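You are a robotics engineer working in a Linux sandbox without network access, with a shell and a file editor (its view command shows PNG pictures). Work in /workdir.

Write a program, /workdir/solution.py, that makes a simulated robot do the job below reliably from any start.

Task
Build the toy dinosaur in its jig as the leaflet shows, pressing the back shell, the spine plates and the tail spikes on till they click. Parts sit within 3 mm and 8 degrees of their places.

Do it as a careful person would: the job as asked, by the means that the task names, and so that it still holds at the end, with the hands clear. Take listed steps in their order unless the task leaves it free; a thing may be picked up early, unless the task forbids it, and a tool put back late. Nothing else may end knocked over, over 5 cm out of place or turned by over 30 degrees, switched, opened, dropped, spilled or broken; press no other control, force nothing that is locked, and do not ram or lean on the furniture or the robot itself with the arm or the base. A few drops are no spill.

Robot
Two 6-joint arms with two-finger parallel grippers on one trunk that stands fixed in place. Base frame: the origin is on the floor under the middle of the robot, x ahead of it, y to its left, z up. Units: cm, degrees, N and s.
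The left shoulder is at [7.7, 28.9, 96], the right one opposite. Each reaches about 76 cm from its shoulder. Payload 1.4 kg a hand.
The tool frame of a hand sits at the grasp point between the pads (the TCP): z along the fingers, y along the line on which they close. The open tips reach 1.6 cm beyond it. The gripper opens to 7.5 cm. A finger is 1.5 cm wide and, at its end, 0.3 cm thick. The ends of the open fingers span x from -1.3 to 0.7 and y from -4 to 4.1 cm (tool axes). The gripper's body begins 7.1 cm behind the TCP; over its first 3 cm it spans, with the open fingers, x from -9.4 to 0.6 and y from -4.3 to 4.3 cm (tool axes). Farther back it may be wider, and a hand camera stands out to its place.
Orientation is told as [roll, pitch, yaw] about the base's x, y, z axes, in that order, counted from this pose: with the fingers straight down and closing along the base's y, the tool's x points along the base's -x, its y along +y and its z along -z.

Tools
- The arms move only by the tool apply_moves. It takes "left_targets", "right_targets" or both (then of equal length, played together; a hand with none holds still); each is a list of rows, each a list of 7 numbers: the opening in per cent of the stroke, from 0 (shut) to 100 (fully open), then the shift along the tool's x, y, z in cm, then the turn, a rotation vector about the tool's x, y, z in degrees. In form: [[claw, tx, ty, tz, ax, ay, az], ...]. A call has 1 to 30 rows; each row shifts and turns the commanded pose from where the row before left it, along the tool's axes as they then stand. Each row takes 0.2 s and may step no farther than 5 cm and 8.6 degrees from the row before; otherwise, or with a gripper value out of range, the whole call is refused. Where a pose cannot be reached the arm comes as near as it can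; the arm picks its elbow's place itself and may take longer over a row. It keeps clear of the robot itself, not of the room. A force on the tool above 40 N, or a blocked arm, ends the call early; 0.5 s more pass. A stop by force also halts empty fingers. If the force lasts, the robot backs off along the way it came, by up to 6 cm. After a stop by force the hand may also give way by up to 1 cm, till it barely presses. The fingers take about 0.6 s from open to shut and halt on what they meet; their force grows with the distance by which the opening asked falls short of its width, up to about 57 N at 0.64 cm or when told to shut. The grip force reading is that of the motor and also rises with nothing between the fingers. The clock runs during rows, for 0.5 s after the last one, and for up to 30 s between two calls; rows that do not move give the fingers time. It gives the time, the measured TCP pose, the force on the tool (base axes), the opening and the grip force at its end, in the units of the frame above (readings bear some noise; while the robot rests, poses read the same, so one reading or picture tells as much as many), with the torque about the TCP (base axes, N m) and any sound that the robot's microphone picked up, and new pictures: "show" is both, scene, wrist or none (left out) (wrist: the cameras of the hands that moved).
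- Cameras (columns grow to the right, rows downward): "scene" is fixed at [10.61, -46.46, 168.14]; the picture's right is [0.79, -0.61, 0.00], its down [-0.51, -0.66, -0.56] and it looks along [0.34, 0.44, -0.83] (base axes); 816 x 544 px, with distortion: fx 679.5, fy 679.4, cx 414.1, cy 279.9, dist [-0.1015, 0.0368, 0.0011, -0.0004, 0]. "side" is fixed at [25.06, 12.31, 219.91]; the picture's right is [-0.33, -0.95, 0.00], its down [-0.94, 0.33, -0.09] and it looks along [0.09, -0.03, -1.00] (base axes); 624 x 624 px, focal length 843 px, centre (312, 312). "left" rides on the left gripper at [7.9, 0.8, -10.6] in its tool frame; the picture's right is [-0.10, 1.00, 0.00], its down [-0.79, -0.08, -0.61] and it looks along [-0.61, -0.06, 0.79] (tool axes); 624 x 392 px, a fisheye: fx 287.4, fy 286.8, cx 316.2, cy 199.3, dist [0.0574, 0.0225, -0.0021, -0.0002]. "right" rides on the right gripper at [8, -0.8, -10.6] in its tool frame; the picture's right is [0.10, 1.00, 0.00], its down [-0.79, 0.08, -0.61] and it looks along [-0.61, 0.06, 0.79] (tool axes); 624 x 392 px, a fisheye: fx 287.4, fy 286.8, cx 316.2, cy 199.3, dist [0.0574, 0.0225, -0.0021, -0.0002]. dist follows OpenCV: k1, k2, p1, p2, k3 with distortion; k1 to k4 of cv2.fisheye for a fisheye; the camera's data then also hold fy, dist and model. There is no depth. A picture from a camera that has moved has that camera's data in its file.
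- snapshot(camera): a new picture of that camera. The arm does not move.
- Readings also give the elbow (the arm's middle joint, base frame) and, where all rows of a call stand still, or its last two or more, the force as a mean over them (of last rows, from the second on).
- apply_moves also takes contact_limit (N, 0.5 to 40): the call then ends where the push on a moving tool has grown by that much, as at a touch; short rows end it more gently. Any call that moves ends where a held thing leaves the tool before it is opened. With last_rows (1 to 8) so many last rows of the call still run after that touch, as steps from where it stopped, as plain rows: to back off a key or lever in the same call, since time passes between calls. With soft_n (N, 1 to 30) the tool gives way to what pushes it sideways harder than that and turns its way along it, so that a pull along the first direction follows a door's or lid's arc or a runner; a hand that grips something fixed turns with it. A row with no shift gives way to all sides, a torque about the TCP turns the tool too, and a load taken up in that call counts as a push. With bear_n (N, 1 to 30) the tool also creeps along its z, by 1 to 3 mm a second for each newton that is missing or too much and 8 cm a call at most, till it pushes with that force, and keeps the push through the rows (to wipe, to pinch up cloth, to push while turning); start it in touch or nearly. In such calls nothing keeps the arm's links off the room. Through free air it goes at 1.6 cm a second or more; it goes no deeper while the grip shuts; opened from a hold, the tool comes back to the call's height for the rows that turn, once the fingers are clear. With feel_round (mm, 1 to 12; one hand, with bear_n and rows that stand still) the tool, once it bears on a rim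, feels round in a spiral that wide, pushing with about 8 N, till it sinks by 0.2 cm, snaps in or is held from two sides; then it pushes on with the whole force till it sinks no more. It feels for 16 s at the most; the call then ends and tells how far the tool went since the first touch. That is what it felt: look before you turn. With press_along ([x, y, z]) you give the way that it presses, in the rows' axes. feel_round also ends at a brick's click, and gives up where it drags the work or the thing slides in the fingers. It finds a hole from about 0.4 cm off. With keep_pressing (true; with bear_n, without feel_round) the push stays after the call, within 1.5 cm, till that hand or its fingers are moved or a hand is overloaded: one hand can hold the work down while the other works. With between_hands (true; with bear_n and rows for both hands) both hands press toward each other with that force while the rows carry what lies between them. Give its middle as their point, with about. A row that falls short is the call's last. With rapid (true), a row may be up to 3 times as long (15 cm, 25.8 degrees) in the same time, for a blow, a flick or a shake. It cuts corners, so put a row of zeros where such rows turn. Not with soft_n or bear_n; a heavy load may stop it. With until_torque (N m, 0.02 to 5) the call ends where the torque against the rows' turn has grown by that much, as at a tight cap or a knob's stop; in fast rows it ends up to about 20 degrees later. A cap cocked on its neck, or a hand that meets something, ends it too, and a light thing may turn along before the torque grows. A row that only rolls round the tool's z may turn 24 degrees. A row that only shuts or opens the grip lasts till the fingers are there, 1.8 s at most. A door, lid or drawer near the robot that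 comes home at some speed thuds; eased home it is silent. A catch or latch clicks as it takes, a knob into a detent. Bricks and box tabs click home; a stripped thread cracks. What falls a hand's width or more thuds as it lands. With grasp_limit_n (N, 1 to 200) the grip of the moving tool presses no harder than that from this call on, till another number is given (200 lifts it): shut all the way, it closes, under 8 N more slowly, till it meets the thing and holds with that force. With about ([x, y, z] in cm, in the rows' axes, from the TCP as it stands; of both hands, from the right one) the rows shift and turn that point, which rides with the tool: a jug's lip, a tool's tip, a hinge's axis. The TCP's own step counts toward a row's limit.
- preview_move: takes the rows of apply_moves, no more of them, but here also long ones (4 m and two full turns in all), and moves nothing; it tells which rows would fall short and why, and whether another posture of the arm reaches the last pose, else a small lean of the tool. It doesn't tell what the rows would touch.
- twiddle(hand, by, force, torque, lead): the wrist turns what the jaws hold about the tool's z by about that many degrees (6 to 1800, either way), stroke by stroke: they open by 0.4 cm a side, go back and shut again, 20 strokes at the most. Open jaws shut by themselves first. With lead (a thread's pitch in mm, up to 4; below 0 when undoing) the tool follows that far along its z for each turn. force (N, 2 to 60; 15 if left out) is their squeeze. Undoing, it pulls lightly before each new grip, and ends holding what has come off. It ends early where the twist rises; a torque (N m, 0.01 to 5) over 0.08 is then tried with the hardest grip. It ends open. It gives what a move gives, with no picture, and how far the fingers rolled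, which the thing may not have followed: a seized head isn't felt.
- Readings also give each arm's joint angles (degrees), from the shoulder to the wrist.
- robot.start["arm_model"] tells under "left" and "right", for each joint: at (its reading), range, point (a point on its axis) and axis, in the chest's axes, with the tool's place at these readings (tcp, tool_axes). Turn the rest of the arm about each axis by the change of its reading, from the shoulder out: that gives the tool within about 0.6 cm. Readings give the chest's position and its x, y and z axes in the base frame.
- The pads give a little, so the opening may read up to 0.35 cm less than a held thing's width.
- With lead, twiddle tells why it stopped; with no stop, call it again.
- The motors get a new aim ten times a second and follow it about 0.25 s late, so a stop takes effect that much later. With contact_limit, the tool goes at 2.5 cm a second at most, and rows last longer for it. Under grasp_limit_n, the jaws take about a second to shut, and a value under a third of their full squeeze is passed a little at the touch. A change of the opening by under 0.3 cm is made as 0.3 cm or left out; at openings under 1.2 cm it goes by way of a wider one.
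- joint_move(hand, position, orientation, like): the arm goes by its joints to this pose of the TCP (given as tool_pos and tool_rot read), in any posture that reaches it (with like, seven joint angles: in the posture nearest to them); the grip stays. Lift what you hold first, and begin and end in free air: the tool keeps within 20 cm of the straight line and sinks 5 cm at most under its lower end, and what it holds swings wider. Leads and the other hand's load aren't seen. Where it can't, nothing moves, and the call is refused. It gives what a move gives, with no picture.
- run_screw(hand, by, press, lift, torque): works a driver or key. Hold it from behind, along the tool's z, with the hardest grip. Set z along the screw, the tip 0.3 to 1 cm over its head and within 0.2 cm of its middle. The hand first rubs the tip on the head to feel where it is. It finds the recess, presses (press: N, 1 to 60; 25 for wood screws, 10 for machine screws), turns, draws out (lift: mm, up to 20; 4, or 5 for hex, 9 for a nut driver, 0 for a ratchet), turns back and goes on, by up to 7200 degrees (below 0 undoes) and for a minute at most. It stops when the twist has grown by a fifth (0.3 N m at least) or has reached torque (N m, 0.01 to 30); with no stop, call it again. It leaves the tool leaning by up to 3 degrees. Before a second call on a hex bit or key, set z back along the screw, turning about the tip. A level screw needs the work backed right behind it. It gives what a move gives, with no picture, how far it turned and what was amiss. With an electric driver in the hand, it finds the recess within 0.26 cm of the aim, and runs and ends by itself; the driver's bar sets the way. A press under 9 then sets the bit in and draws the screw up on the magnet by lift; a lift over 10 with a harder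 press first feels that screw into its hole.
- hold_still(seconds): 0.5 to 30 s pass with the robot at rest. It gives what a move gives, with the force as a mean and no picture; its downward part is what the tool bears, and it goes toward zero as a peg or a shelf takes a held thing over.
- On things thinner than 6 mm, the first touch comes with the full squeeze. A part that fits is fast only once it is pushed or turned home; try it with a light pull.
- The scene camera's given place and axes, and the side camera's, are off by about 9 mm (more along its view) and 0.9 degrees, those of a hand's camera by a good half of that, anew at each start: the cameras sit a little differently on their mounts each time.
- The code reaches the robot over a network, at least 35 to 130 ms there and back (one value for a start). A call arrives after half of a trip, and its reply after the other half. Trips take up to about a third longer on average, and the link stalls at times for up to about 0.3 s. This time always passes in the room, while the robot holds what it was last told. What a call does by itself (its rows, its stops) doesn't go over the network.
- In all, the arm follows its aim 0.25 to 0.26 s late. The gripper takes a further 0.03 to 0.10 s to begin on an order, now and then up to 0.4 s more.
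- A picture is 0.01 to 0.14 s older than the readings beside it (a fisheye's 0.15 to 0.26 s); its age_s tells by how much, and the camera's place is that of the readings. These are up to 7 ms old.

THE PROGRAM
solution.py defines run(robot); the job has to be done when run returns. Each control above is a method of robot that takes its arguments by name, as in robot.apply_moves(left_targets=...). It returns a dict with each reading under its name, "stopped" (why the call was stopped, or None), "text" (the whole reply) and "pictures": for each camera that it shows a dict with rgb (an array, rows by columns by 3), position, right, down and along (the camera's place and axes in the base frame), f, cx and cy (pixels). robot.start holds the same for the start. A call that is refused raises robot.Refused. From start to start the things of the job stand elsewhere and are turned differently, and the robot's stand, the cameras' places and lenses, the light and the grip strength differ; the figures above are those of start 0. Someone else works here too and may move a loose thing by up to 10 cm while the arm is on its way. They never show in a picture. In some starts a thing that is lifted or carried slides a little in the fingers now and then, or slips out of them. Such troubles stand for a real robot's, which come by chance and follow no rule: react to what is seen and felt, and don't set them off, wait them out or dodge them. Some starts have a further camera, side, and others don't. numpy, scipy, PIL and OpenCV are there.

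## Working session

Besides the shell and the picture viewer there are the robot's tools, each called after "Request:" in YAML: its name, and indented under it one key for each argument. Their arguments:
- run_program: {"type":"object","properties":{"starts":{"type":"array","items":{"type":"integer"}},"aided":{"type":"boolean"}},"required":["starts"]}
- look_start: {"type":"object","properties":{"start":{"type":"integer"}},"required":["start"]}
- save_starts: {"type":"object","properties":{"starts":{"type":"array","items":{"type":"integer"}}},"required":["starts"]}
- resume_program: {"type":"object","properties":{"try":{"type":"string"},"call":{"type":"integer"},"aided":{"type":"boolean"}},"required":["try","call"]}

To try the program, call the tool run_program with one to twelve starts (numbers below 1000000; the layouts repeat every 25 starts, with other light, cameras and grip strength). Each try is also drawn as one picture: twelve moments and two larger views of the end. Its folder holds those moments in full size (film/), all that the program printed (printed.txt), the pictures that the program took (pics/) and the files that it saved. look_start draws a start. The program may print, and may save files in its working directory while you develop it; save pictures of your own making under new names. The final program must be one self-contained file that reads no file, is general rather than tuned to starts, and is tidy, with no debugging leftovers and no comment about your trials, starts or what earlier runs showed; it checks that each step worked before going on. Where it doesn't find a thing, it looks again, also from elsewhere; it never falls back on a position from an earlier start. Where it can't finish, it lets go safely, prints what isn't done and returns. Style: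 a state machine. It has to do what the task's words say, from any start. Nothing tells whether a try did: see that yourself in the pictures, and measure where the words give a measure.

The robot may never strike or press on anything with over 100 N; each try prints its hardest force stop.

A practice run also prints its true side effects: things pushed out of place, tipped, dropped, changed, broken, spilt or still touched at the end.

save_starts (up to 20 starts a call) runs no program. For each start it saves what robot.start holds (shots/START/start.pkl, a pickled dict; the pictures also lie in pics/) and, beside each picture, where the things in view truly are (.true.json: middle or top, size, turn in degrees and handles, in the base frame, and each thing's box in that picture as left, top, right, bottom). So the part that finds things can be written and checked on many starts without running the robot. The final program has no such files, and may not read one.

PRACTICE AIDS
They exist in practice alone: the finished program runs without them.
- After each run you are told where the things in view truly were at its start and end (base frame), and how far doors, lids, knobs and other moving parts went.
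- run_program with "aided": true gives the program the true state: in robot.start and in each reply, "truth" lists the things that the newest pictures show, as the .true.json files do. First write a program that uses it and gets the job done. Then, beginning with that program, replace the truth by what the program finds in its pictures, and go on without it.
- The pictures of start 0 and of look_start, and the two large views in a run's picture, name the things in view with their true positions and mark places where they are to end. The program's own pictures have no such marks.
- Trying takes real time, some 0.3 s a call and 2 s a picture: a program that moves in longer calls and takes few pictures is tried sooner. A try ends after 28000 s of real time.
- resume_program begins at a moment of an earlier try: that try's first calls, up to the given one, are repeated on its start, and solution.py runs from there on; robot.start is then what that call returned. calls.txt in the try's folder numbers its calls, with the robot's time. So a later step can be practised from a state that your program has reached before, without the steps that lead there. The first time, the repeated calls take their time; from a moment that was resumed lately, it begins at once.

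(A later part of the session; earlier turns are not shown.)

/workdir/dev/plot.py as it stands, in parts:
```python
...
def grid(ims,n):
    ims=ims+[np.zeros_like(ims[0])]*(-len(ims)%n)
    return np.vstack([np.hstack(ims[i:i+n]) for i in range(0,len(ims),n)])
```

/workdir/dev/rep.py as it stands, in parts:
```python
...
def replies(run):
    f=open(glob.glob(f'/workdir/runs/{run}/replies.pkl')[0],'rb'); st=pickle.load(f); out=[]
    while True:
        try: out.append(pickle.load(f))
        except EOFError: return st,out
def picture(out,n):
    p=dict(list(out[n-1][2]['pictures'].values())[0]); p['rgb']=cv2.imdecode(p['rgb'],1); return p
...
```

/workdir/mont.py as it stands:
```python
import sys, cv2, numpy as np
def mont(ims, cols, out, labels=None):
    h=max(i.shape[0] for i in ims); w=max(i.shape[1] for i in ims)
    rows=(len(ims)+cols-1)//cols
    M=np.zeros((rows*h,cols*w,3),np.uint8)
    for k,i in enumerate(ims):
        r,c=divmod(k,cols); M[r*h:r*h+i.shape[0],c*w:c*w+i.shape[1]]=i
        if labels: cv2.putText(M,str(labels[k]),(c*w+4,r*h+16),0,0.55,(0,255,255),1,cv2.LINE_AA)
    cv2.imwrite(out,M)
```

```bash
cd /workdir && cat src/e_arm.py; cat ex/zlog.py; cat dev/rep.py; sed -n 1,200p runs/022_start26/log.txt | cut -c1-260 | head -150
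```

```text
# ---------------------------------------------------------------- arms

JOINT_STIFFNESS = np.radians([8000, 8000, 8000, 1000, 1000, 1000])  # N cm per degree
JOINT_FRICTION = np.array([0.18, 0.78, 0.5, 0.35, 0.3, 0.25])  # degrees by which a joint trails
RELUCTANCE = np.array([0.3, 0.15, 0.2, 0.03, 0.03, 0.03])  # of each joint, to take part in a fine correction
FIX_WEIGHTS = np.array([1, 1, 0.5, 0, 0, 0.2])
GEAR_PLAY = 0.15
STROKE = 7.5
ROW_SHIFT, ROW_TURN = 3.5, 8.0
BALL_RADII = np.array([5, 6, 5, 4.7, 4.7, 5, 4.6, 4.2, 8, 4.5, 2])
LINK_BALLS = slice(0, 8)


class Calibration:
    """Where the tool truly is at given joint readings: a Kalman filter on the arm's flaws.

    Each joint has an offset, a passing drift, a flex under gravity and gear play.
    The arm's base and the tool each have a small twist besides.
    """

    DRIFT = np.array([0.1, 0.1, 0.12, 0.2, 0.15, 0.15])

    def __init__(self, chain, base):
        self.chain, self.base, self.tip = chain, base, np.eye(4)
        self.flaws = np.array([np.zeros(6), np.zeros(6), [0, 0.02, 0.015, 0.05, 0.05, 0],
                               [-GEAR_PLAY, 0, 0, 0, -0.07, -0.05]])
        self.covariance = np.diag(np.r_[0.8, 0.8, 0.8, 3, 3, 3, self.DRIFT, 0, 0.01, 0.01, 0.02, 0.02, 0,
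                                        0.04, 0, 0, 0, 0.04, 0.04, 2.5, 2.5, 1.2, 0.4, 0.8, 1.5,
                                        0.15, 0.15, 0.15, 0.4, 0.4, 0.4] ** 2)
        self.angles, self.play = chain.home, np.zeros(6)

    def _terms(self, angles):
        tool, points, axes = self.chain.joints(angles)
        masses = np.repeat((tool[..., :3, 3] - 9 * tool[..., :3, 2])[..., None, :], 6, -2)
        masses[..., 1, :] = (masses[..., 1, :] + points[..., 2, :]) / 2
        load = (axes * np.cross(masses - points, -Z)).sum(-1)
        return np.stack(np.broadcast_arrays(1.0, 1.0, load, self.play), -2)

    def _bend(self, angles):
        return (self.flaws * self._terms(angles)).sum(-2)

    def tool(self, angles):
        return self.base @ self.chain.forward(angles + self._bend(angles)) @ self.tip

    def balls(self, angles):
        """The centres of balls, of BALL_RADII, that cover the arm's links and its hand."""
        tool, points, _ = self.chain.joints(angles + self._bend(angles))
        shoulder, elbow, wrist, motor = np.moveaxis(points[..., 1:5, :], -2, 0)
        hand = np.moveaxis(carry(tool, [(-4.4, 0, -16.6), (-4.4, 0, -7), (0, 0, -1), (8, 0, -10.6)]), -2, 0)
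        centres = [(shoulder + elbow) / 2, *np.linspace(elbow, wrist, 5), hand[0] + 6.5 * unit(motor - hand[0]), *hand]
        return carry(self.base, np.stack(centres, -2))

    def solve(self, goal, near=None):
        """Joint readings that put the tool at a pose in the world, and by how much they miss it."""
        bent, miss = self.chain.solve(inverse(self.base) @ goal @ inverse(self.tip), near)
        return bent - self._bend(bent - self._bend(bent)), miss

    def advance(self, angles):
        """Takes in a new reading."""
        moved, self.angles = angles - self.angles, angles
        self.play = np.clip(self.play + moved / GEAR_PLAY, -1, 1)
        keep = np.ones(len(self.covariance))
        keep[6:12] = np.exp(-np.abs(moved) / 10 - 0.02)
        self.flaws[1] *= keep[6:12]
        self.covariance *= np.outer(keep, keep)
        self.covariance[6:12, 6:12] += np.diag(self.DRIFT ** 2 * (1 - keep[6:12] ** 2))

    def _sensitivity(self):
        tool, shoulder = self.tool(self.angles), carry(self.base, self.chain.points[0])
        jacobian = np.kron(np.eye(2), self.base[:3, :3]) @ self.chain.jacobian(self.angles + self._bend(self.angles))[1]
        base = np.eye(6)
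        base[:3, 3:] = np.radians(np.cross(np.eye(3), tool[:3, 3] - shoulder)).T
        return np.hstack([*(jacobian * term for term in self._terms(self.angles)), base,
                          np.kron(np.eye(2), tool[:3, :3])])

    def doubt(self):
        """The covariance of the tool's pose."""
        sensitivity = self._sensitivity()
        return sensitivity @ self.covariance @ sensitivity.T

    def learn(self, tool, covariance):
        """Takes in the tool's pose as fitted to a picture, with doubt() as its prior."""
        doubt = self.doubt()
        gain = self.covariance @ self._sensitivity().T @ np.linalg.inv(doubt)
        self.covariance -= gain @ (doubt - covariance) @ gain.T
        for _ in range(3):
            step = gain @ twist_between(self.tool(self.angles), tool)
            self.flaws += step[:24].reshape(4, 6)
            self.base = twisted(self.base, step[24:30], carry(self.base, self.chain.points[0]))
            self.tip = self.tip @ pose(step[30:33], rotation(step[33:]))


def camera_pose(picture):
    left, _, right = np.linalg.svd(np.array([picture["right"], picture["down"], picture["along"]]).T)
    return pose(picture["position"], left @ right)


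class Arm:
    """Moves one hand by its joints and keeps track of where it is and what it holds."""

    def __init__(self, robot, side, base):
        self.robot, self.side = robot, side
        self.chain = Chain(robot.start, side)
        self.calibration = Calibration(self.chain, base)
        self.mount = inverse(read_pose(robot.start, side)) @ camera_pose(robot.start["pictures"][side])
        self.balance = np.zeros(2)
        self.opening = STROKE
        self.held = self.grasp = self.partner = None
        self.sag, self.drag = np.zeros(6), np.zeros(6)
        self.sounds = []
        self.read(robot.start)
        self.command = self.angles

    @property
    def angles(self):
        return self.calibration.angles

    @property
    def pose(self):
        """The tool's pose in the world, as last seen and carried on by the readings."""
        return self.calibration.tool(self.angles)

    def read(self, reply):
        self.reply, self.width = reply, reply[self.side + "_width"]
        self.sounds += re.findall("snap|pop", str(reply.get("heard")))
        rough = np.array(reply[self.side + "_joint angles"])[MOTORS]
        self.calibration.advance(self.chain.solve(read_pose(reply, self.side), rough)[0])

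    def solve(self, goal):
        return self.calibration.solve(goal, self.angles)[0]

    def follow(self, postures, pace=1.0, **options):
        """Commands the joints through these postures. Returns whether they got to the last."""
        rows, reached = [], []
        for posture in postures:
            start = reached[-1] if reached else self.command
            count = 1
            while True:
                between = np.linspace(start, posture, count + 1)
                frames = self.chain.forward(between)
                steps = [inverse(a) @ b for a, b in zip(frames, frames[1:])]
                steps = np.array([np.r_[step[:3, 3], rotation_vector(step[:3, :3])] for step in steps])
                excess = (np.linalg.norm(steps.reshape(-1, 2, 3), axis=2) / [ROW_SHIFT, ROW_TURN]).max() / pace
                if excess <= 1:
                    break
                count = int(count * excess) + 1
            rows += [[100 * self.opening / STROKE, *step] for step in steps.round(5).tolist()]
            reached += list(between[1:])
        for first in range(0, len(rows), 30):
            self.read(self.robot.apply_moves(**{self.side + "_targets": rows[first:first + 30]},
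                                             **{"show": "none", **options}))
            self.command = reached[min(first + 30, len(rows)) - 1]
            if self.reply["stopped"] or "out of reach" in self.reply["text"]:
                self.command = self.angles + self.sag
                return False
        return True

    def resync(self):
        """In free air, makes the robot's commanded pose the one that is reckoned with here."""
        frame = self.chain.forward(self.command)
        rot = frame @ DOWN
        turns = np.degrees([np.arctan2(rot[2, 1], rot[2, 2]), -np.arcsin(rot[2, 0]), np.arctan2(rot[1, 0], rot[0, 0])])
        self.read(self.robot.joint_move(hand=self.side, position=frame[:3, 3].tolist(), orientation=turns.tolist(),
                                        like=np.insert(self.command, 2, 0).tolist()))

    def line(self, goal):
        """Postures along the straight line from the tool's pose to the goal."""
        twist = twist_between(self.pose, goal)
        count = int(max(length(twist[:3]) / 1.5, length(twist[3:]) / 6)) + 1
        return self.solve(np.array([blend(self.pose, goal, (k + 1) / count) for k in range(count)]))

    def go(self, postures, gain=0.5, **options):
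        """Goes through the postures, commanding ahead by what the joints lose to friction and sag."""
        commands, last = [], self.angles
        for posture in postures:
            self.drag = np.clip(self.drag + (posture - last) / 0.3, -1, 1)
            commands.append(posture + self.sag + self.drag * JOINT_FRICTION)
            last = posture
        arrived = self.follow(commands, **options)
        if arrived:
            self.sag += gain * (last - self.angles)
        return arrived

    def step(self, goal, **options):
        """Goes straight to a pose in the world."""
        return self.go(self.line(goal), **options)

    def jacobian(self, point):
        """The shift of a point of the tool, and its turn, per degree of each joint, in world axes."""
        tool, jacobian = self.chain.jacobian(self.angles)
        jacobian[:3] += np.radians(np.cross(jacobian[3:].T, tool[:3, :3] @ point)).T
        return np.kron(np.eye(2), self.calibration.base[:3, :3]) @ jacobian

    def fixing(self, twist, point):
        """The turns of the joints, mostly of the wrist's, that shift and yaw a point of the tool a little."""
        jacobian = self.jacobian(point)
        weighted = jacobian.T * FIX_WEIGHTS ** 2
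        return np.linalg.solve(weighted @ jacobian + np.diag(RELUCTANCE ** 2), weighted @ twist)

    def creep(self, twist, fix, point):
        """Moves the command on by a small twist, and by a fix that is left to the wrist.

        Shoulder and elbow stick and slip whenever they reverse, so they are kept going one way.
        """
        step = np.linalg.solve(self.jacobian(point), twist) + self.fixing(fix, point)
        drag, self.drag = self.drag, np.clip(self.drag + step / 0.3, -1, 1)
        return self.follow([self.command + step + (self.drag - drag) * JOINT_FRICTION])

    def pushing(self, force, point):
        """By how much the command must lead the joints to press with a force at a point of the tool."""
        return np.degrees(force @ self.jacobian(point)[:3]) / JOINT_STIFFNESS

    def grip(self, opening, **options):
        self.opening = float(np.clip(opening, 0, STROKE))
        return self.follow([self.command] * 2, **options)

    def view(self):
        """A new picture, from where the camera is believed to be."""
        self.follow([self.command], show="wrist")
        view = View(self.reply["pictures"][self.side], self.pose @ self.mount, self.balance)
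        view.pivot = inverse(self.mount)[:3, 3]
        view.riders = gripper(inverse(self.mount), self.width)
        view.prior = (view.pose, np.linalg.inv(self.calibration.doubt()))
        return view

    def calibrate_mount(self):
        """Finds where the camera sits on the hand, from the fingers at several openings."""
        weights = stiffness(0.5, 0.4)
        for opening in (STROKE, 5.0, 3.0, 1.5):
            self.grip(opening)
            view = self.view()
            view.pose, view.riders = self.mount, []
            view.prior = (self.mount, weights)
            fingers = gripper(np.eye(4), self.width)
            fit([(view, finger) for finger in fingers[:2]], [view], fingers, (20, 10, 4, 3))
            self.mount, weights = view.pose, np.linalg.inv(view.covariance)


# ---- development harness (not part of the final program)
import pickle, time, traceback, os, glob, io
np.set_printoptions(precision=2, suppress=True, linewidth=200)
_run = run
class Recorder:
    def __init__(self, robot):
        self.robot, self.start, self.Refused = robot, robot.start, robot.Refused
        self.file = open('replies.pkl', 'wb'); self.n = 0; self.pics = 0; self.log = open('log.txt', 'w'); self.time = 0
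        pickle.dump(robot.start, self.file)
    def __getattr__(self, name):
        def call(**kw):
            try: reply = getattr(self.robot, name)(**kw)
            except self.Refused as e:
                pickle.dump((name, kw, str(e)), self.file); note('REFUSED', name, str(e)[:200]); raise
            self.n += 1; self.pics += len(reply.get('pictures', {})); self.time = reply.get('time')
            slim = dict(reply); slim['pictures'] = {k: {a: (cv2.imencode('.png', b, [cv2.IMWRITE_PNG_COMPRESSION, 1])[1] if a == 'rgb' else b) for a, b in p.items()} for k, p in reply.get('pictures', {}).items()}
            pickle.dump((name, kw, slim), self.file); self.file.flush()
            if reply.get('stopped') or reply.get('heard') or 'out of reach' in reply['text']:
                note('  !', name, reply.get('stopped'), reply.get('heard'), reply['text'][:reply['text'].find('time:')][:260].replace('\n', ' '))
            return reply
        return call
def note(*words):
    print('%d %.0fs' % (REC.n, REC.time or 0), *words, file=REC.log, flush=True)
def pictures(): return REC.n
def show(t): return '[%s|%s]' % (' '.join('%.1f' % (10 * v) for v in t[:3]), ' '.join('%.1f' % v for v in t[3:]))
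class Saver(pickle.Pickler):
    def persistent_id(self, o):
        if o is REC: return ('robot',)
        if isinstance(o, type) and globals().get(o.__name__) is o: return ('class', o.__name__)
        if isinstance(o, Shape):
            for k, v in SHAPES.items():
                if v is o: return ('shape', k)
        if isinstance(o, dict) and 'pictures' in o and 'text' in o: return ('reply', {k: v for k, v in o.items() if k != 'pictures'})
class Loader(pickle.Unpickler):
    def persistent_load(self, p):
        return REC if p[0] == 'robot' else globals()[p[1]] if p[0] == 'class' else SHAPES[p[1]] if p[0] == 'shape' else p[1]
def checkpoint(builder, state):
    note('STATE', state.__name__, 'cpu %.0f' % time.process_time())
    if state.__name__ in ('prepare', 'survey'): return
    with open('states.pkl', 'ab') as f:
        b = io.BytesIO(); Saver(b).dump(builder); pickle.dump((REC.n, REC.time, state.__name__, b.getvalue()), f)
def saved(path):
    with open(path, 'rb') as f:
        while True:
            try: yield pickle.load(f)
            except EOFError: return
def run(robot):
    global REC
    REC = Recorder(robot); t0 = time.time()
    try:
        if robot.start['time'] > 0:
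            REC.time = robot.start['time']
            for path in sorted(glob.glob('/workdir/runs/*/states.pkl'), key=os.path.getmtime)[::-1]:
                hit = [s for s in saved(path) if abs(s[1] - REC.time) < .06]
                if hit:
                    builder = Loader(io.BytesIO(hit[0][3])).load()
                    if any(np.abs(np.array(robot.start[a.side + '_joint angles'])[MOTORS] - a.angles).max() > 1 for a in builder.arms): continue
                    for a in builder.arms: a.__dict__.setdefault('sounds', [])
                    for h in builder.hands.values(): h.lead = np.zeros(3); h.trace = []
                    for s in builder.scene.sites: s.__dict__.setdefault('snaps', s.__dict__.get('clicks'))
                    REC.n = hit[0][0]; builder.run(getattr(builder, hit[0][2])); break
            else: print('no checkpoint at', REC.time)
        else: _run(REC)
    except Exception: note(traceback.format_exc()); print(traceback.format_exc()[-200:])
    print('calls %d pics %d sim %.0f cpu %.0f wall %.0f' % (REC.n, REC.pics, REC.time or 0, time.process_time(), time.time() - t0))
from lib import *
def replies(run):
    f=open(glob.glob(f'/workdir/runs/{run}/replies.pkl')[0],'rb'); st=pickle.load(f); out=[]
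    while True:
        try: out.append(pickle.load(f))
        except EOFError: return st,out
def picture(out,n):
    p=dict(list(out[n-1][2]['pictures'].values())[0]); p['rgb']=cv2.imdecode(p['rgb'],1); return p
def joint_history(run,side):
    st,out=replies(run); ch=Chain(st,side); cmd=None; H=[]
    for i,(name,kw,r) in enumerate(out):
        if isinstance(r,str): continue
        q=ch.solve(read_pose(r,side),np.array(r[side+'_joint angles'])[MOTORS])[0]
        if name=='joint_move' and kw['hand']==side:
            ro,pi,ya=kw['orientation']; cmd=pose(kw['position'],rotation(Z*ya)@rotation(Y*pi)@rotation(X*ro))@DOWN; n=1
        elif side+'_targets' in kw and cmd is not None:
            n=0
            for row in kw[side+'_targets']: cmd=cmd@pose(row[1:4],rotation(row[4:])); n+=any(abs(v)>0 for v in row[1:])
        else: continue
        H.append((i+1,n,ch.solve(cmd,q)[0],q,r))
    return ch,H
import io
def state(run,n):
    class L(pickle.Unpickler):
        def persistent_load(s,p): return None if p[0]=='robot' else globals()[p[1]] if p[0]=='class' else SHAPES[p[1]] if p[0]=='shape' else p[1]
    f=open(f'/workdir/runs/{run}/states.pkl','rb'); best=None
    while True:
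        try: s=pickle.load(f)
        except EOFError: break
        if s[0]<=n: best=s
    return L(io.BytesIO(best[3])).load()
def view_at(b,out,n):
    r=out[n-1][2]; side=list(r['pictures'])[0]; arm=[a for a in b.arms if a.side==side][0]; arm.read(r)
    v=View(picture(out,n),arm.pose@arm.mount,arm.balance); v.pivot=inverse(arm.mount)[:3,3]; v.riders=gripper(inverse(arm.mount),arm.width); v.prior=(v.pose,np.linalg.inv(arm.calibration.doubt()))
    return arm,v
if __name__=='__main__':
    from plot import grid
    st,out=replies(sys.argv[1]); ims=[picture(out,int(n))['rgb'][:,:,::-1] for n in sys.argv[2:]]
    cv2.imwrite('/workdir/v/a.png',grid(ims,min(len(ims),2 if len(ims)<5 else 3)))
503 535s STATE deliver cpu 0
505 540s  look#505 0.86 [0.3 0.2 0.1|0.1 -0.1 0.1] | belly 0.85 [0.7 0.0 -0.2|-0.9 -1.0 0.3]
505 540s   held 0.55 [-0.2 -0.3 0.3|0.5 0.2 0.1] w 5.29
514 548s  look#514 0.86 [-0.0 -0.1 0.4|0.0 -0.1 0.1] | belly 0.43 [0.0 0.0 0.0|0.0 0.0 0.0]
514 548s   held 0.52 [-0.1 -0.3 0.2|0.4 0.1 0.3] w 5.29
527 558s   enter -4,6,60 -4,6,35 -1,3,17 -0,3,6 -4,6,-2 | -1,2,42 -0,2,26 -5,3,-1 -6,3,32 9,-5,23 -7,3,9 -2,-1,10 -2,0,9 -4,2,4 > 21 [0.4 -0.2 2.1|-0.4 -0.1 0.1] [ 0.04 -0.09 -0.58]
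535 565s  look#535 0.67 [0.1 -0.2 -0.2|-0.0 -0.0 0.1] | back 0.46 [0.3 -3.9 0.4|-0.9 1.3 0.4]
535 565s STATE choose cpu 1
535 565s STATE press_shell cpu 1
535 565s POKE 0 0.15316090622679512 [[1.0, -0.0, 0.0, 0.0], [-0.0, -1.0, 0.0, 0.0], [0.0, 0.0, -1.0, 5.25]]
538 570s  look#538 0.67 [-0.0 0.3 0.2|-0.0 0.1 0.0] | back 0.54 [0.2 2.3 -0.1|1.5 -0.5 -0.2]
553 582s   press 5 [-0.5 -0.1 -1.1|-0.0 0.2 0.1] [2.2, -1.5, 9.6] None
554 582s   press 10 [-1.0 -0.6 -1.8|-0.0 0.2 -0.0] [1.8, -1.0, 15.1] None
555 584s   press 14 [-1.0 -0.7 -2.6|-0.0 0.2 -0.0] [2.0, -1.1, 18.2] None
556 584s   ! apply_moves None snap 
556 584s   press 18 [-1.6 -0.4 -3.7|-0.0 0.3 -0.0] [-0.7, 0.2, 20.5] snap
557 585s   ease [-1.4 -0.3 -3.3|0.1 0.3 -0.0] [0.2, 0.5, 16.8] None
558 586s   ease [-0.8 -0.4 -2.6|0.0 0.1 -0.1] [-0.2, 0.0, 11.1] None
559 587s   ease [-0.6 -0.3 -1.9|0.0 -0.0 -0.0] [3.8, -2.8, 8.0] None
560 588s   ease [-0.1 0.3 -1.4|0.2 -0.1 -0.0] [-0.7, -0.5, 5.5] None
564 591s  look#564 0.86 [-0.1 0.3 -0.4|0.1 0.0 0.0] | back 0.53 [0.0 0.0 0.0|0.0 0.0 0.0]
564 591s STATE choose cpu 2
564 591s PLAN small plate on the back right cost 1.7 from [  5.  -30.8   1.8] to small plate on the back [0.1 4.8 9.1] grasp [0.   0.   1.05] [[-0.87, 0.0, -0.5], [0.5, 0.0, -0.87]]
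564 591s STATE fetch cpu 3
568 603s  look#568 0.76 [-0.4 -1.2 0.5|-0.3 0.2 0.1] | small plate 0.92 [-0.3 0.1 -0.0|0.1 0.8 1.3]
577 610s  look#577 0.73 [-0.1 -0.0 0.3|-0.1 -0.0 0.1] | small plate 0.78 [-0.2 0.2 -0.0|0.1 0.4 0.6]
581 614s   lower -4,-7,171 -5,7,117 -3,8,72 -8,8,38 -7,7,14 -1,6,9 -4,6,-4 -4,4,50 3,-2,30 2,-2,30 0,-3,7 -9,-1,-9
581 614s   at grasp [-0.9 -0.1 -0.9|-0.4 -1.0 0.2]
582 615s   width 0.4 of 0.5 force 52.0
583 615s  look#583 0.75 [0.1 -0.0 0.1|-0.0 -0.1 0.0] | small plate 0.77 [0.5 0.6 0.1|-0.2 -0.5 0.2]
583 615s   grasp [-0.9 0.0 -0.8|-0.8 -0.3 0.4] glimpse 0.78 [-0.4 0.1 0.6|-0.2 -2.4 0.1]
588 619s  look#588 0.77 [-0.1 -0.3 -0.6|-0.0 0.1 -0.0]
588 619s   held 0.68 [-0.1 0.1 0.2|-0.0 -0.5 -0.1] w 0.4
588 619s STATE deliver cpu 4
590 624s  look#590 0.77 [-0.0 1.1 1.3|0.2 -0.0 0.1] | back 0.63 [0.2 1.2 0.1|-0.3 -0.3 0.0]
590 624s   held 0.63 [0.0 0.0 -0.2|-0.0 -1.5 -0.2] w 0.4
598 631s  look#598 0.76 [0.2 0.1 0.1|0.0 -0.0 -0.0] | back 0.62 [-0.0 0.6 -0.1|0.1 -0.2 -0.3]
598 631s   held 0.59 [-0.1 -0.0 -0.4|-0.5 -30.0 0.3] w 0.4
606 637s   enter -8,-12,47 -7,-8,4 -15,-16,-25 | -17,46,37 2,29,31 -1,27,22 -2,25,20 -0,20,24 2,13,20 2,13,22 2,11,21 3,10,21 > 93 [0.2 0.9 9.3|28.7 0.5 -0.1] [ 0.02 -0.58 -0.36]
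611 642s  look#611 0.75 [-0.2 0.0 -0.1|0.0 0.2 0.1] | back 0.64 [-0.0 -0.4 -0.2|0.3 0.9 0.3]
611 642s   held 0.75 [1.0 -0.1 0.2|0.5 19.0 -0.0] w 0.4
622 656s  look#622 0.75 [-0.3 0.4 0.0|0.0 0.0 -0.0] | back 0.60 [-0.4 0.0 0.7|-0.8 -0.8 -1.3]
622 656s   held 0.77 [-1.0 0.0 0.4|-0.0 6.3 0.3] w 0.4
630 664s   enter -156,-173,9 -73,-82,-10 | -75,-89,46 -16,-20,48 6,9,4 2,-0,-42 > 67 [0.7 1.0 2.7|-2.0 -1.9 -0.3] [-0.21 -0.25 -0.57]
631 665s   press 5 [0.2 -0.5 -2.3|-0.7 0.4 -0.0] [-2.1, -2.3, 4.1] None
632 666s   press 10 [0.1 -0.7 -4.5|-1.0 0.7 -0.2] [1.9, 2.9, 11.1] None
633 667s   press 14 [0.3 -1.0 -5.8|-1.4 0.9 -0.2] [-3.8, -4.9, 12.3] None
634 668s   press 18 [-0.1 -1.1 -6.7|-1.5 1.0 -0.1] [-3.7, -3.5, 16.3] None
635 668s   press 22 [-0.7 -2.0 -8.8|-1.7 1.1 -0.2] [-1.8, -0.5, 21.4] None
636 670s   ! apply_moves None snap 
636 670s   press 25 [-1.4 -3.2 -10.6|-2.1 1.4 -0.2] [-2.8, -2.8, 22.9] snap
637 670s   ease [-2.1 -2.5 -7.9|-0.4 -0.1 -0.1] [1.7, 1.4, 17.4] None
638 671s   ease [0.1 1.1 -5.0|-0.9 0.5 -0.3] [1.1, 1.2, 9.8] None
639 672s   ease [-1.2 0.1 -3.3|0.3 -0.5 -0.3] [9.0, 7.7, 5.0] None
640 673s   ease [-0.2 2.0 -3.0|0.2 -0.3 -0.2] [-7.2, -8.3, -0.2] None
647 680s  look#647 0.87 [0.4 -0.5 -0.0|-0.1 -0.1 -0.0] | small plate 0.67 [-1.7 1.0 0.1|-0.3 -0.5 0.6]
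647 680s STATE choose cpu 5
647 680s PLAN medium plate on the back right cost 1.5 from [  5.  -25.8   2.1] to medium plate on the back [0.1 2.5 9.4] grasp [0.   0.   1.05] [[-0.87, 0.0, -0.5], [0.5, 0.0, -0.87]]
647 680s STATE fetch cpu 6
650 686s  look#650 0.67 [-0.6 0.2 -0.5|-0.0 0.1 -0.1] | medium plate 0.86 [0.0 0.1 -0.0|0.0 -0.1 -0.1]
664 700s  look#664 0.73 [0.3 -0.1 0.5|-0.1 -0.2 0.1] | medium plate 0.66 [-0.4 0.5 0.0|0.0 0.8 0.8]
668 703s   lower 2,12,229 1,11,202 -15,-6,116 -4,-9,72 -3,-9,34 -11,-10,16 -10,-9,-12 -5,-14,43 14,-7,46 5,4,31 5,3,11 -3,-0,-7
668 703s   at grasp [-0.3 -0.0 -0.7|0.1 -1.3 0.2]
669 704s   width 0.4 of 0.5 force 51.7
670 705s  look#670 0.75 [0.3 0.1 0.0|0.0 -0.0 -0.0] | medium plate 0.69 [-0.2 0.2 -0.0|0.2 -0.9 0.6]
670 705s   grasp [-0.2 0.2 -0.6|-0.5 0.0 -0.1] glimpse 0.77 [-0.4 0.1 0.6|-0.1 -5.8 -0.0]
675 709s  look#675 0.76 [-0.0 -0.3 -0.4|0.0 0.1 -0.1]
675 709s   held 0.73 [0.1 -0.1 0.1|0.2 0.6 -0.0] w 0.4
675 709s STATE deliver cpu 7
677 713s  look#677 0.88 [0.1 0.4 0.9|0.1 -0.0 0.0] | back 0.57 [0.0 0.0 0.0|0.0 0.0 0.0]
677 713s   held 0.71 [0.2 -0.0 0.2|0.2 1.2 -0.1] w 0.4
683 718s  look#683 0.78 [0.1 0.1 0.0|-0.0 -0.0 -0.0] | back 0.65 [-0.3 -0.1 0.1|0.1 -0.4 2.3]
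683 718s   held 0.81 [0.1 -0.2 0.2|0.0 3.2 0.1] w 0.4
692 725s   enter -1,-10,47 -13,-12,9 -1,-2,-5 | 14,-8,34 27,14,33 6,-3,3 > 27 [-0.1 0.1 2.7|-3.3 0.2 -0.4] [-0.02 -0.08 -0.6 ]
693 726s   press 5 [-0.4 -0.9 -3.0|-0.3 0.1 0.1] [0.7, 1.5, 7.1] None
694 727s   press 10 [-0.4 -1.5 -4.6|-0.5 0.1 0.2] [-1.9, -0.3, 12.0] None
695 728s   ! apply_moves None snap 
695 728s   press 14 [-0.9 -2.7 -6.6|-0.7 0.1 0.2] [0.3, 0.0, 14.1] snap
696 729s   ease [-0.6 -1.5 -5.6|-0.3 -0.1 0.6] [3.5, 2.0, 12.9] None
697 730s   ease [-1.1 -0.7 -4.6|-0.0 0.0 0.7] [-3.4, -3.6, 7.7] None
698 730s   ease [-0.5 0.1 -3.5|0.2 -0.2 0.7] [4.1, 3.2, 7.2] None
699 731s   ease [-0.9 0.4 -3.5|0.4 -0.2 0.8] [-1.8, -2.4, 2.4] None
706 737s  look#706 0.87 [0.1 -0.1 0.0|0.0 0.1 -0.0] | medium plate 0.69 [0.3 0.6 0.0|0.6 0.4 -0.5]
706 737s STATE choose cpu 7
706 737s PLAN large plate on the back right cost 1.0 from [ 10.5 -30.8   2.3] to large plate on the back [0.  0.1 9.6] grasp [0.   0.   1.05] [[-0.92, 0.0, -0.38], [0.38, 0.0, -0.92]]
706 737s STATE fetch cpu 8
709 744s  look#709 0.75 [0.3 -0.8 -0.3|-0.0 0.0 -0.1] | large plate 0.92 [-0.3 -0.2 -0.0|-0.1 0.5 0.7]
721 753s  look#721 0.76 [-0.1 0.3 0.7|-0.0 -0.0 0.0] | large plate 0.77 [-0.3 0.2 -0.0|0.1 -0.2 1.3]
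725 756s   lower -1,-3,245 18,4,240 15,5,193 -5,2,146 -11,2,86 -22,-0,34 -5,3,33 -2,3,12 -4,0,4 -3,1,60 22,4,35 10,1,20 -7,-1,5 -6,-2,-0
725 756s   at grasp [-0.6 -0.2 -0.0|-0.2 -0.7 0.2]
726 757s   width 0.4 of 0.5 force 51.6
727 758s  look#727 0.72 [0.3 -0.3 -0.2|-0.1 -0.1 -0.0] | large plate 0.67 [-0.5 0.1 0.0|0.4 -0.6 0.4]
727 758s   grasp [-0.8 0.1 -0.5|-0.1 -0.6 -0.1] glimpse 0.71 [-0.3 0.1 0.5|-0.1 -3.5 -0.1]
732 762s  look#732 0.75 [-0.1 -0.3 -0.5|-0.0 0.1 0.1]
732 762s   held 0.77 [-0.1 -0.0 -0.3|-0.3 0.4 -0.0] w 0.4
732 762s STATE deliver cpu 8
734 766s  look#734 0.77 [-0.6 0.7 0.4|0.1 0.0 0.0] | back 0.66 [0.0 0.7 -0.4|-0.4 1.0 -0.1]
734 766s   held 0.42 [-1.1 0.0 -0.5|-0.8 -6.2 0.4] w 0.4
741 772s  look#741 0.74 [0.0 -1.0 -0.5|-0.1 0.1 -0.0] | back 0.60 [0.2 0.2 -0.4|-0.0 -0.8 0.0]
741 772s   held 0.43 [1.7 -0.2 -0.3|0.2 4.8 -0.3] w 0.4
750 779s   enter 4,11,50 1,14,47 -12,3,-7 | -10,-35,19 2,-20,24 -4,-25,38 8,3,29 3,1,1 > 39 [-0.3 -0.2 3.9|-4.5 0.2 0.1] [ 0.07  0.07 -0.55]
751 780s   press 5 [-0.9 -0.7 -2.6|0.1 -0.0 0.0] [-7.4, -9.5, 1.9] None
752 781s   press 10 [-1.1 -0.8 -3.6|0.0 -0.0 0.1] [-1.2, -1.2, 8.0] None
753 782s   press 14 [-1.1 -1.3 -4.6|-0.4 0.2 0.1] [-2.0, -2.3, 12.3] None
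754 783s   press 18 [-1.4 -1.6 -5.4|-0.4 0.2 0.1] [3.0, 2.2, 16.2] None
755 784s   press 22 [-1.5 -2.1 -6.3|-0.5 0.3 0.1] [-3.7, -3.6, 17.8] None
756 785s   press 25 [-1.9 -2.4 -7.1|-0.5 0.3 0.1] [-3.0, -4.0, 21.0] None
757 786s   press 28 [-3.1 -3.7 -9.1|-0.8 0.6 0.1] [-2.8, -3.7, 24.3] None
758 787s   press 31 [-3.1 -3.9 -10.7|-0.9 0.6 0.1] [3.3, 0.6, 28.6] None
759 788s   ease [-2.2 -2.6 -7.5|-0.1 0.0 0.1] [2.1, 1.5, 21.6] None
760 789s   ease [-0.9 -1.0 -4.8|0.6 -0.7 0.1] [-0.3, -0.5, 12.0] None
761 790s   ease [-0.8 -0.4 -2.8|1.0 -0.9 0.1] [-0.8, 0.2, 5.8] None
762 791s   ease [-0.3 0.2 -0.6|1.3 -1.2 0.0] [7.0, 7.5, 1.3] None
770 798s  look#770 0.84 [-0.0 -0.1 0.5|0.0 0.0 -0.0] | large plate 0.66 [0.0 0.9 0.1|-0.4 0.3 -0.5]
770 798s STATE choose cpu 9
770 798s PLAN large plate on the back left cost 0.0 from [ 0.   0.3 10.6] to large plate on the back [0.  0.2 9.5] grasp [0.   0.   1.05] [[1.0, 0.0, 0.0], [0.0, 0.0, -1.0]]
770 798s STATE fetch cpu 10
774 811s  look#774 0.82 [-0.2 -0.1 0.3|-0.1 0.0 0.0] | large plate 0.60 [0.2 -1.1 -0.0|0.9 0.4 0.4]
783 818s  look#783 0.81 [-0.4 0.3 -0.2|0.1 0.1 0.1] | large plate 0.53 [-0.2 0.4 -0.1|-0.2 0.2 -0.5]
785 820s   lower 0,3,247 0,1,209 -5,5,157 -1,3,103 2,1,57 -4,3,17 0,1,12 7,-3,-1 4,-5,48 -3,-0,39 -5,4,-4
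785 820s   at grasp [-0.5 0.4 -0.4|0.1 -0.1 0.0]
786 821s   width 0.4 of 0.5 force 51.7
787 821s  look#787 0.83 [-0.2 0.1 0.1|0.1 0.0 -0.0] | large plate 0.51 [-0.4 0.1 0.0|-0.5 -0.7 0.4]
787 821s   grasp [-0.3 0.2 -0.6|-0.5 -0.7 -0.3] glimpse 0.63 [-1.7 -0.2 -2.8|0.9 -0.6 -0.2]
792 825s  look#792 0.86 [0.2 0.1 -0.2|0.0 0.0 -0.1]
792 825s   held 0.55 [0.2 0.1 0.9|0.3 2.2 -0.4] w 0.4
792 825s STATE deliver cpu 10
794 828s  look#794 0.85 [-0.5 -0.1 0.1|0.0 0.1 -0.0] | back 0.54 [0.0 0.0 0.0|0.0 0.0 0.0]
794 828s   held 0.54 [0.5 0.1 0.9|-0.3 -7.4 -0.1] w 0.4
804 836s  look#804 0.87 [0.2 0.1 -0.0|-0.0 -0.0 0.1] | back 0.51 [0.0 0.0 0.0|0.0 0.0 0.0]
804 836s   held 0.53 [-0.0 0.0 0.4|-0.2 0.2 -0.0] w 0.4
815 844s   enter -8,11,48 8,-8,36 6,-6,22 4,-4,12 4,-4,8 -10,7,-9 | -7,7,31 -7,6,13 -2,2,1 > -5 [0.8 -0.3 -0.5|0.3 -0.0 -0.0] [-0.14  0.14 -0.57]
816 845s   press 5 [-0.6 -0.7 -1.4|0.1 -0.1 -0.1] [0.4, -0.7, 10.4] None
817 846s   press 10 [-1.0 -0.9 -2.0|0.1 -0.0 -0.2] [1.0, 0.5, 12.2] None
818 847s   press 14 [-1.0 -1.0 -3.0|-0.1 -0.1 -0.3] [1.4, -1.6, 16.1] None
819 848s   press 18 [-1.2 -0.9 -3.3|-0.1 -0.1 -0.3] [-1.4, 1.8, 19.9] None
820 849s   press 22 [-2.1 -0.4 -4.2|-0.0 0.0 -0.4] [2.5, -1.9, 24.2] None
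821 850s   press 25 [-3.0 0.3 -5.4|0.2 0.2 -0.4] [1.2, 0.6, 26.9] None
822 851s   press 28 [-3.1 0.3 -6.5|0.2 0.3 -0.5] [0.6, -0.4, 30.7] None
823 852s   press 31 [-4.5 0.7 -9.8|0.3 0.5 -0.4] [2.5, -1.1, 31.3] None
824 853s   ease [-3.2 0.0 -5.3|0.0 -0.0 -0.7] [2.3, -0.9, 25.5] None
825 854s   ease [-0.8 -0.9 -2.8|0.1 -0.6 -0.9] [3.7, -4.3, 17.1] None
826 854s   ease [-0.1 -0.5 -1.5|0.2 -1.0 -1.1] [4.0, -3.4, 8.6] None
827 855s   ease [0.4 -0.3 -0.3|0.4 -1.2 -1.3] [7.3, -4.5, 4.2] None
834 861s  look#834 0.84 [0.2 0.1 -0.4|-0.0 0.0 -0.0] | large plate 0.77 [-0.0 -2.6 0.1|0.0 0.9 -0.7]
834 861s STATE choose cpu 11
834 861s PLAN large plate on the back left cost 0.0 from [ 0.  -0.  10.6] to large plate on the back [0.  0.2 9.5] grasp [0.   0.   1.05] [[1.0, 0.0, 0.0], [0.0, 0.0, -1.0]]
834 861s STATE fetch cpu 11
837 865s  look#837 0.84 [-0.5 0.1 0.3|0.1 0.1 -0.0] | large plate 0.85 [0.1 -0.6 -0.1|0.0 0.1 -0.5]
846 872s  look#846 0.83 [-0.6 -0.1 0.2|0.0 0.1 -0.0] | large plate 0.58 [-0.6 -0.1 0.0|2.0 0.7 -3.7]
```

```bash
cd /workdir && cat dev/lib.py dev/dbg2.py dev/plot.py; cat src/d_kinematics.py | head -90
```

```text
import sys,glob,pickle,os,json,time
sys.path.insert(0,'/workdir')
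os.environ.setdefault('OMP_NUM_THREADS','1'); os.environ.setdefault('OPENBLAS_NUM_THREADS','1')
for _f in sorted(glob.glob('/workdir/src/*.py')): exec(compile(open(_f).read(),_f,'exec'))
from mont import mont
np.set_printoptions(precision=3,suppress=True,linewidth=170)
def campose(p):
    u,_,v=np.linalg.svd(np.array([p['right'],p['down'],p['along']]).T); return pose(p['position'],u@v)
def greyworld(rgb):
    c=chroma(rgb[::3,::3].astype(float)).reshape(-1,2); b=rgb[::3,::3].mean(2).ravel()
    c=c[(b>90)&(b<235)]; m=np.zeros(2)
    for r in (.2,.12,.07,.05):
        k=np.linalg.norm(c-m,axis=1)<r
        if k.sum()>50: m=np.median(c[k],0)
    return m
def draw(view,outlines,scale=3,box=None,found=False,gamma=.8):
    if box is None:
        P=np.vstack([view.project(carry(o.body.pose,o.points)) for o in outlines]); box=np.r_[P.min(0)-8,P.max(0)+8]
    x0,y0,x1,y1=np.clip(box,0,[624,392,624,392]).astype(int)
    im=(255*(view.image[y0:y1,x0:x1,::-1]/255)**gamma).astype(np.uint8)
    if scale>20: scale=scale/max(im.shape[:2])
    im=cv2.resize(im,None,fx=scale,fy=scale,interpolation=cv2.INTER_CUBIC)
    for o in outlines:
        for p,s in zip(view.project(carry(o.body.pose,o.points)),o.support):
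            q=((p-[x0,y0]+.5)*scale-.5)*16
            cv2.circle(im,(int(q[0]),int(q[1])),14,(255,255,0) if s>.3 else (0,0,255),-1,cv2.LINE_AA,4)
    return im
def note(*w): pass
def pictures(): return 0
def show(t): return '[%s|%s]' % (' '.join('%.1f' % (10 * v) for v in t[:3]), ' '.join('%.1f' % v for v in t[3:]))
def checkpoint(*a): pass
from rep import *
st,out=replies('016_start26'); b=state('016_start26',503); ims=[]
for n in (503,505):
    arm,v=view_at(b,out,n); p=Part('back',arm.pose@arm.grasp); p.prior=(p.pose,stiffness(.3,3))
    o=fit([(v,p)],[p],[],(12,6,3,3)); print(support(o),show(twist_between(arm.pose@arm.grasp,p.pose,p.pivot)),np.sqrt(np.diag(p.covariance)))
    ims.append(draw(v,o,3.6,(200,50,400,270)))
cv2.imwrite('/workdir/v/a.png',np.hstack(ims))
import numpy as np,cv2
def plot(series,w=520,h=200,title='',x=None,lim=None):
    im=np.full((h,w,3),255,np.uint8); S=[np.asarray(s,float) for s in series]
    lo,hi=lim or (min(np.nanmin(s) for s in S),max(np.nanmax(s) for s in S)); hi+=1e-9
    C=[(255,0,0),(0,0,255),(0,150,0),(0,140,255),(200,0,200),(0,0,0),(150,150,0)]
    f=lambda v:h-8-(v-lo)/(hi-lo)*(h-24)
    if lo<0<hi: cv2.line(im,(0,int(f(0))),(w,int(f(0))),(200,200,200))
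    for s,c in zip(S,C):
        xs=np.arange(len(s)) if x is None else np.asarray(x,float); xs=6+(xs-xs.min())/(np.ptp(xs)+1e-9)*(w-12)
        cv2.polylines(im,[(np.c_[xs,f(s)]*16).astype(np.int32)],False,c,1,cv2.LINE_AA,4)
    cv2.putText(im,'%s [%.2f %.2f]'%(title,lo,hi),(4,12),0,.42,(0,0,0),1,cv2.LINE_AA); cv2.rectangle(im,(0,0),(w-1,h-1),(128,128,128)); return im
def grid(ims,n):
    ims=ims+[np.zeros_like(ims[0])]*(-len(ims)%n)
    return np.vstack([np.hstack(ims[i:i+n]) for i in range(0,len(ims),n)])


# ---------------------------------------------------------------- kinematics

MOTORS = [0, 1, 3, 4, 5, 6]


def read_pose(reply, side):
    roll, pitch, yaw = reply[side + "_tool_rot"]
    return pose(reply[side + "_tool_pos"], rotation(Z * yaw) @ rotation(Y * pitch) @ rotation(X * roll)) @ DOWN


class Chain:
    """One arm's joints in the base frame. Angles and poses may come in batches."""

    def __init__(self, start, side):
        model = start["arm_model"][side]
        chest = pose(start["chest position"], np.array(start["chest axes"]).T)
        self.home = np.array(model["at"])[MOTORS]
        self.low, self.high = np.array(model["range"])[MOTORS].T
        self.safe = (np.maximum(self.low + 4, [-180, -60, 28, -90, 25, -180]),
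                     np.minimum(self.high - 4, [180, 110, 170, 90, 155, 180]))
        self.points = carry(chest, np.array(model["point"])[MOTORS])
        self.axes = unit(np.array(model["axis"])[MOTORS] @ chest[:3, :3].T)
        left, _, right = np.linalg.svd(np.array(model["tool_axes"]).T)
        self.tool = chest @ pose(model["tcp"], left @ right)
        self.generators = np.zeros((6, 4, 4))
        for generator, axis, point in zip(self.generators, self.axes, self.points):
            generator[:3, :3] = np.cross(np.eye(3), axis)
            generator[:3, 3] = np.cross(point, axis)

    def links(self, angles):
        """How each of the six links has moved from the home posture."""
        turn = np.radians(angles - self.home)[..., None, None]
        links = np.eye(4) + np.sin(turn) * self.generators + (1 - np.cos(turn)) * (self.generators @ self.generators)
        for k in range(1, 6):
            links[..., k, :, :] = links[..., k - 1, :, :] @ links[..., k, :, :]
        return links

    def forward(self, angles):
        return self.links(angles)[..., 5, :, :] @ self.tool

    def joints(self, angles):
        """The tool's pose, and a point on and the direction of each joint's axis."""
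        links = self.links(angles)
        points = (links[..., :3, :3] @ self.points[..., None])[..., 0] + links[..., :3, 3]
        return links[..., 5, :, :] @ self.tool, points, (links[..., :3, :3] @ self.axes[..., None])[..., 0]

    def jacobian(self, angles):
        """The tool's pose, and its shift (cm) and turn (degrees) per degree of each joint."""
        tool, points, axes = self.joints(angles)
        shift = np.radians(np.cross(axes, tool[..., None, :3, 3] - points))
        return tool, np.concatenate([shift, axes], -1).swapaxes(-1, -2)

    def solve(self, goal, angles=None, limits=None, turn_weight=0.3):
        """Joint angles for the goal, and by how much (about in cm) they miss it."""
        if angles is None:
            angles = self.first_guess(goal)
        low, high = limits or (self.low, self.high)
        scale = np.repeat([1, turn_weight], 3)
        for _ in range(14):
            tool, jacobian = self.jacobian(angles)
            turn = np.cross(tool[..., :3, :3], goal[..., :3, :3], axis=-2).sum(-1) / 2
            miss = np.concatenate([goal[..., :3, 3] - tool[..., :3, 3], np.degrees(turn)], -1) * scale
            if np.abs(miss).max() < 1e-4:
                break
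            across = (jacobian * scale[:, None]).swapaxes(-1, -2)
            pull = across @ miss[..., None]
            free = ~np.where(pull[..., 0] < 0, angles <= low, angles >= high)[..., None]
            across = across * free
            step = np.linalg.solve(across @ across.swapaxes(-1, -2) + 2e-5 * np.eye(6), pull * free)[..., 0]
            step *= np.minimum(1, 25 / np.maximum(np.abs(step).max(-1, keepdims=True), 1e-9))
            angles = np.clip(angles + step, low, high)
        flipped = (tool[..., :3, :3] * goal[..., :3, :3]).sum((-1, -2)) < 1
        return angles, np.linalg.norm(miss, axis=-1) + 30 * flipped

    def first_guess(self, goal):
        """A posture near the goal: the arm swung toward the wrist, the hand rolled to suit."""
        wrist = goal[..., :3, 3] - 16.7 * goal[..., :3, 2] - 4.4 * goal[..., :3, 0] - self.points[0]
        swing = np.arctan2(wrist[..., 1], wrist[..., 0])
        angles = np.zeros(swing.shape + (6,)) + [0, 40, 70, 60, 90, 0]
        angles[..., 0] = np.degrees(swing) * np.sign(self.axes[0, 2])
        outward = np.cos(swing) * goal[..., 0, 2] + np.sin(swing) * goal[..., 1, 2]
        angles[..., 3] -= np.degrees(np.arctan2(outward, -goal[..., 2, 2]))
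        tool, _, axes = self.joints(angles)
        sine = (np.cross(tool[..., :3, 1], goal[..., :3, 1]) * axes[..., 5, :]).sum(-1)
        angles[..., 5] = np.degrees(np.arctan2(sine, (tool[..., :3, 1] * goal[..., :3, 1]).sum(-1)))
        return np.clip(angles, self.low, self.high)
```

```bash
cd /workdir/dev && cat > crop.py <<'E'
from rep import *
from plot import grid
run,off=sys.argv[1],int(sys.argv[2]); st,out=replies(run); ims=[]
for n in sys.argv[3:]:
    im=picture(out,int(n)-off)['rgb'][:,:,::-1][150:330,200:440]
    im=cv2.resize(im,None,fx=2,fy=2,interpolation=cv2.INTER_CUBIC).copy(); cv2.putText(im,n,(4,16),0,.6,(0,0,255),2); ims.append(im)
cv2.imwrite('/workdir/v/a.png',grid(ims,3))
E
python3 crop.py 022_start26 503 588 590 598 611 622 727 734 741 770 
```

```text
(no output)
```

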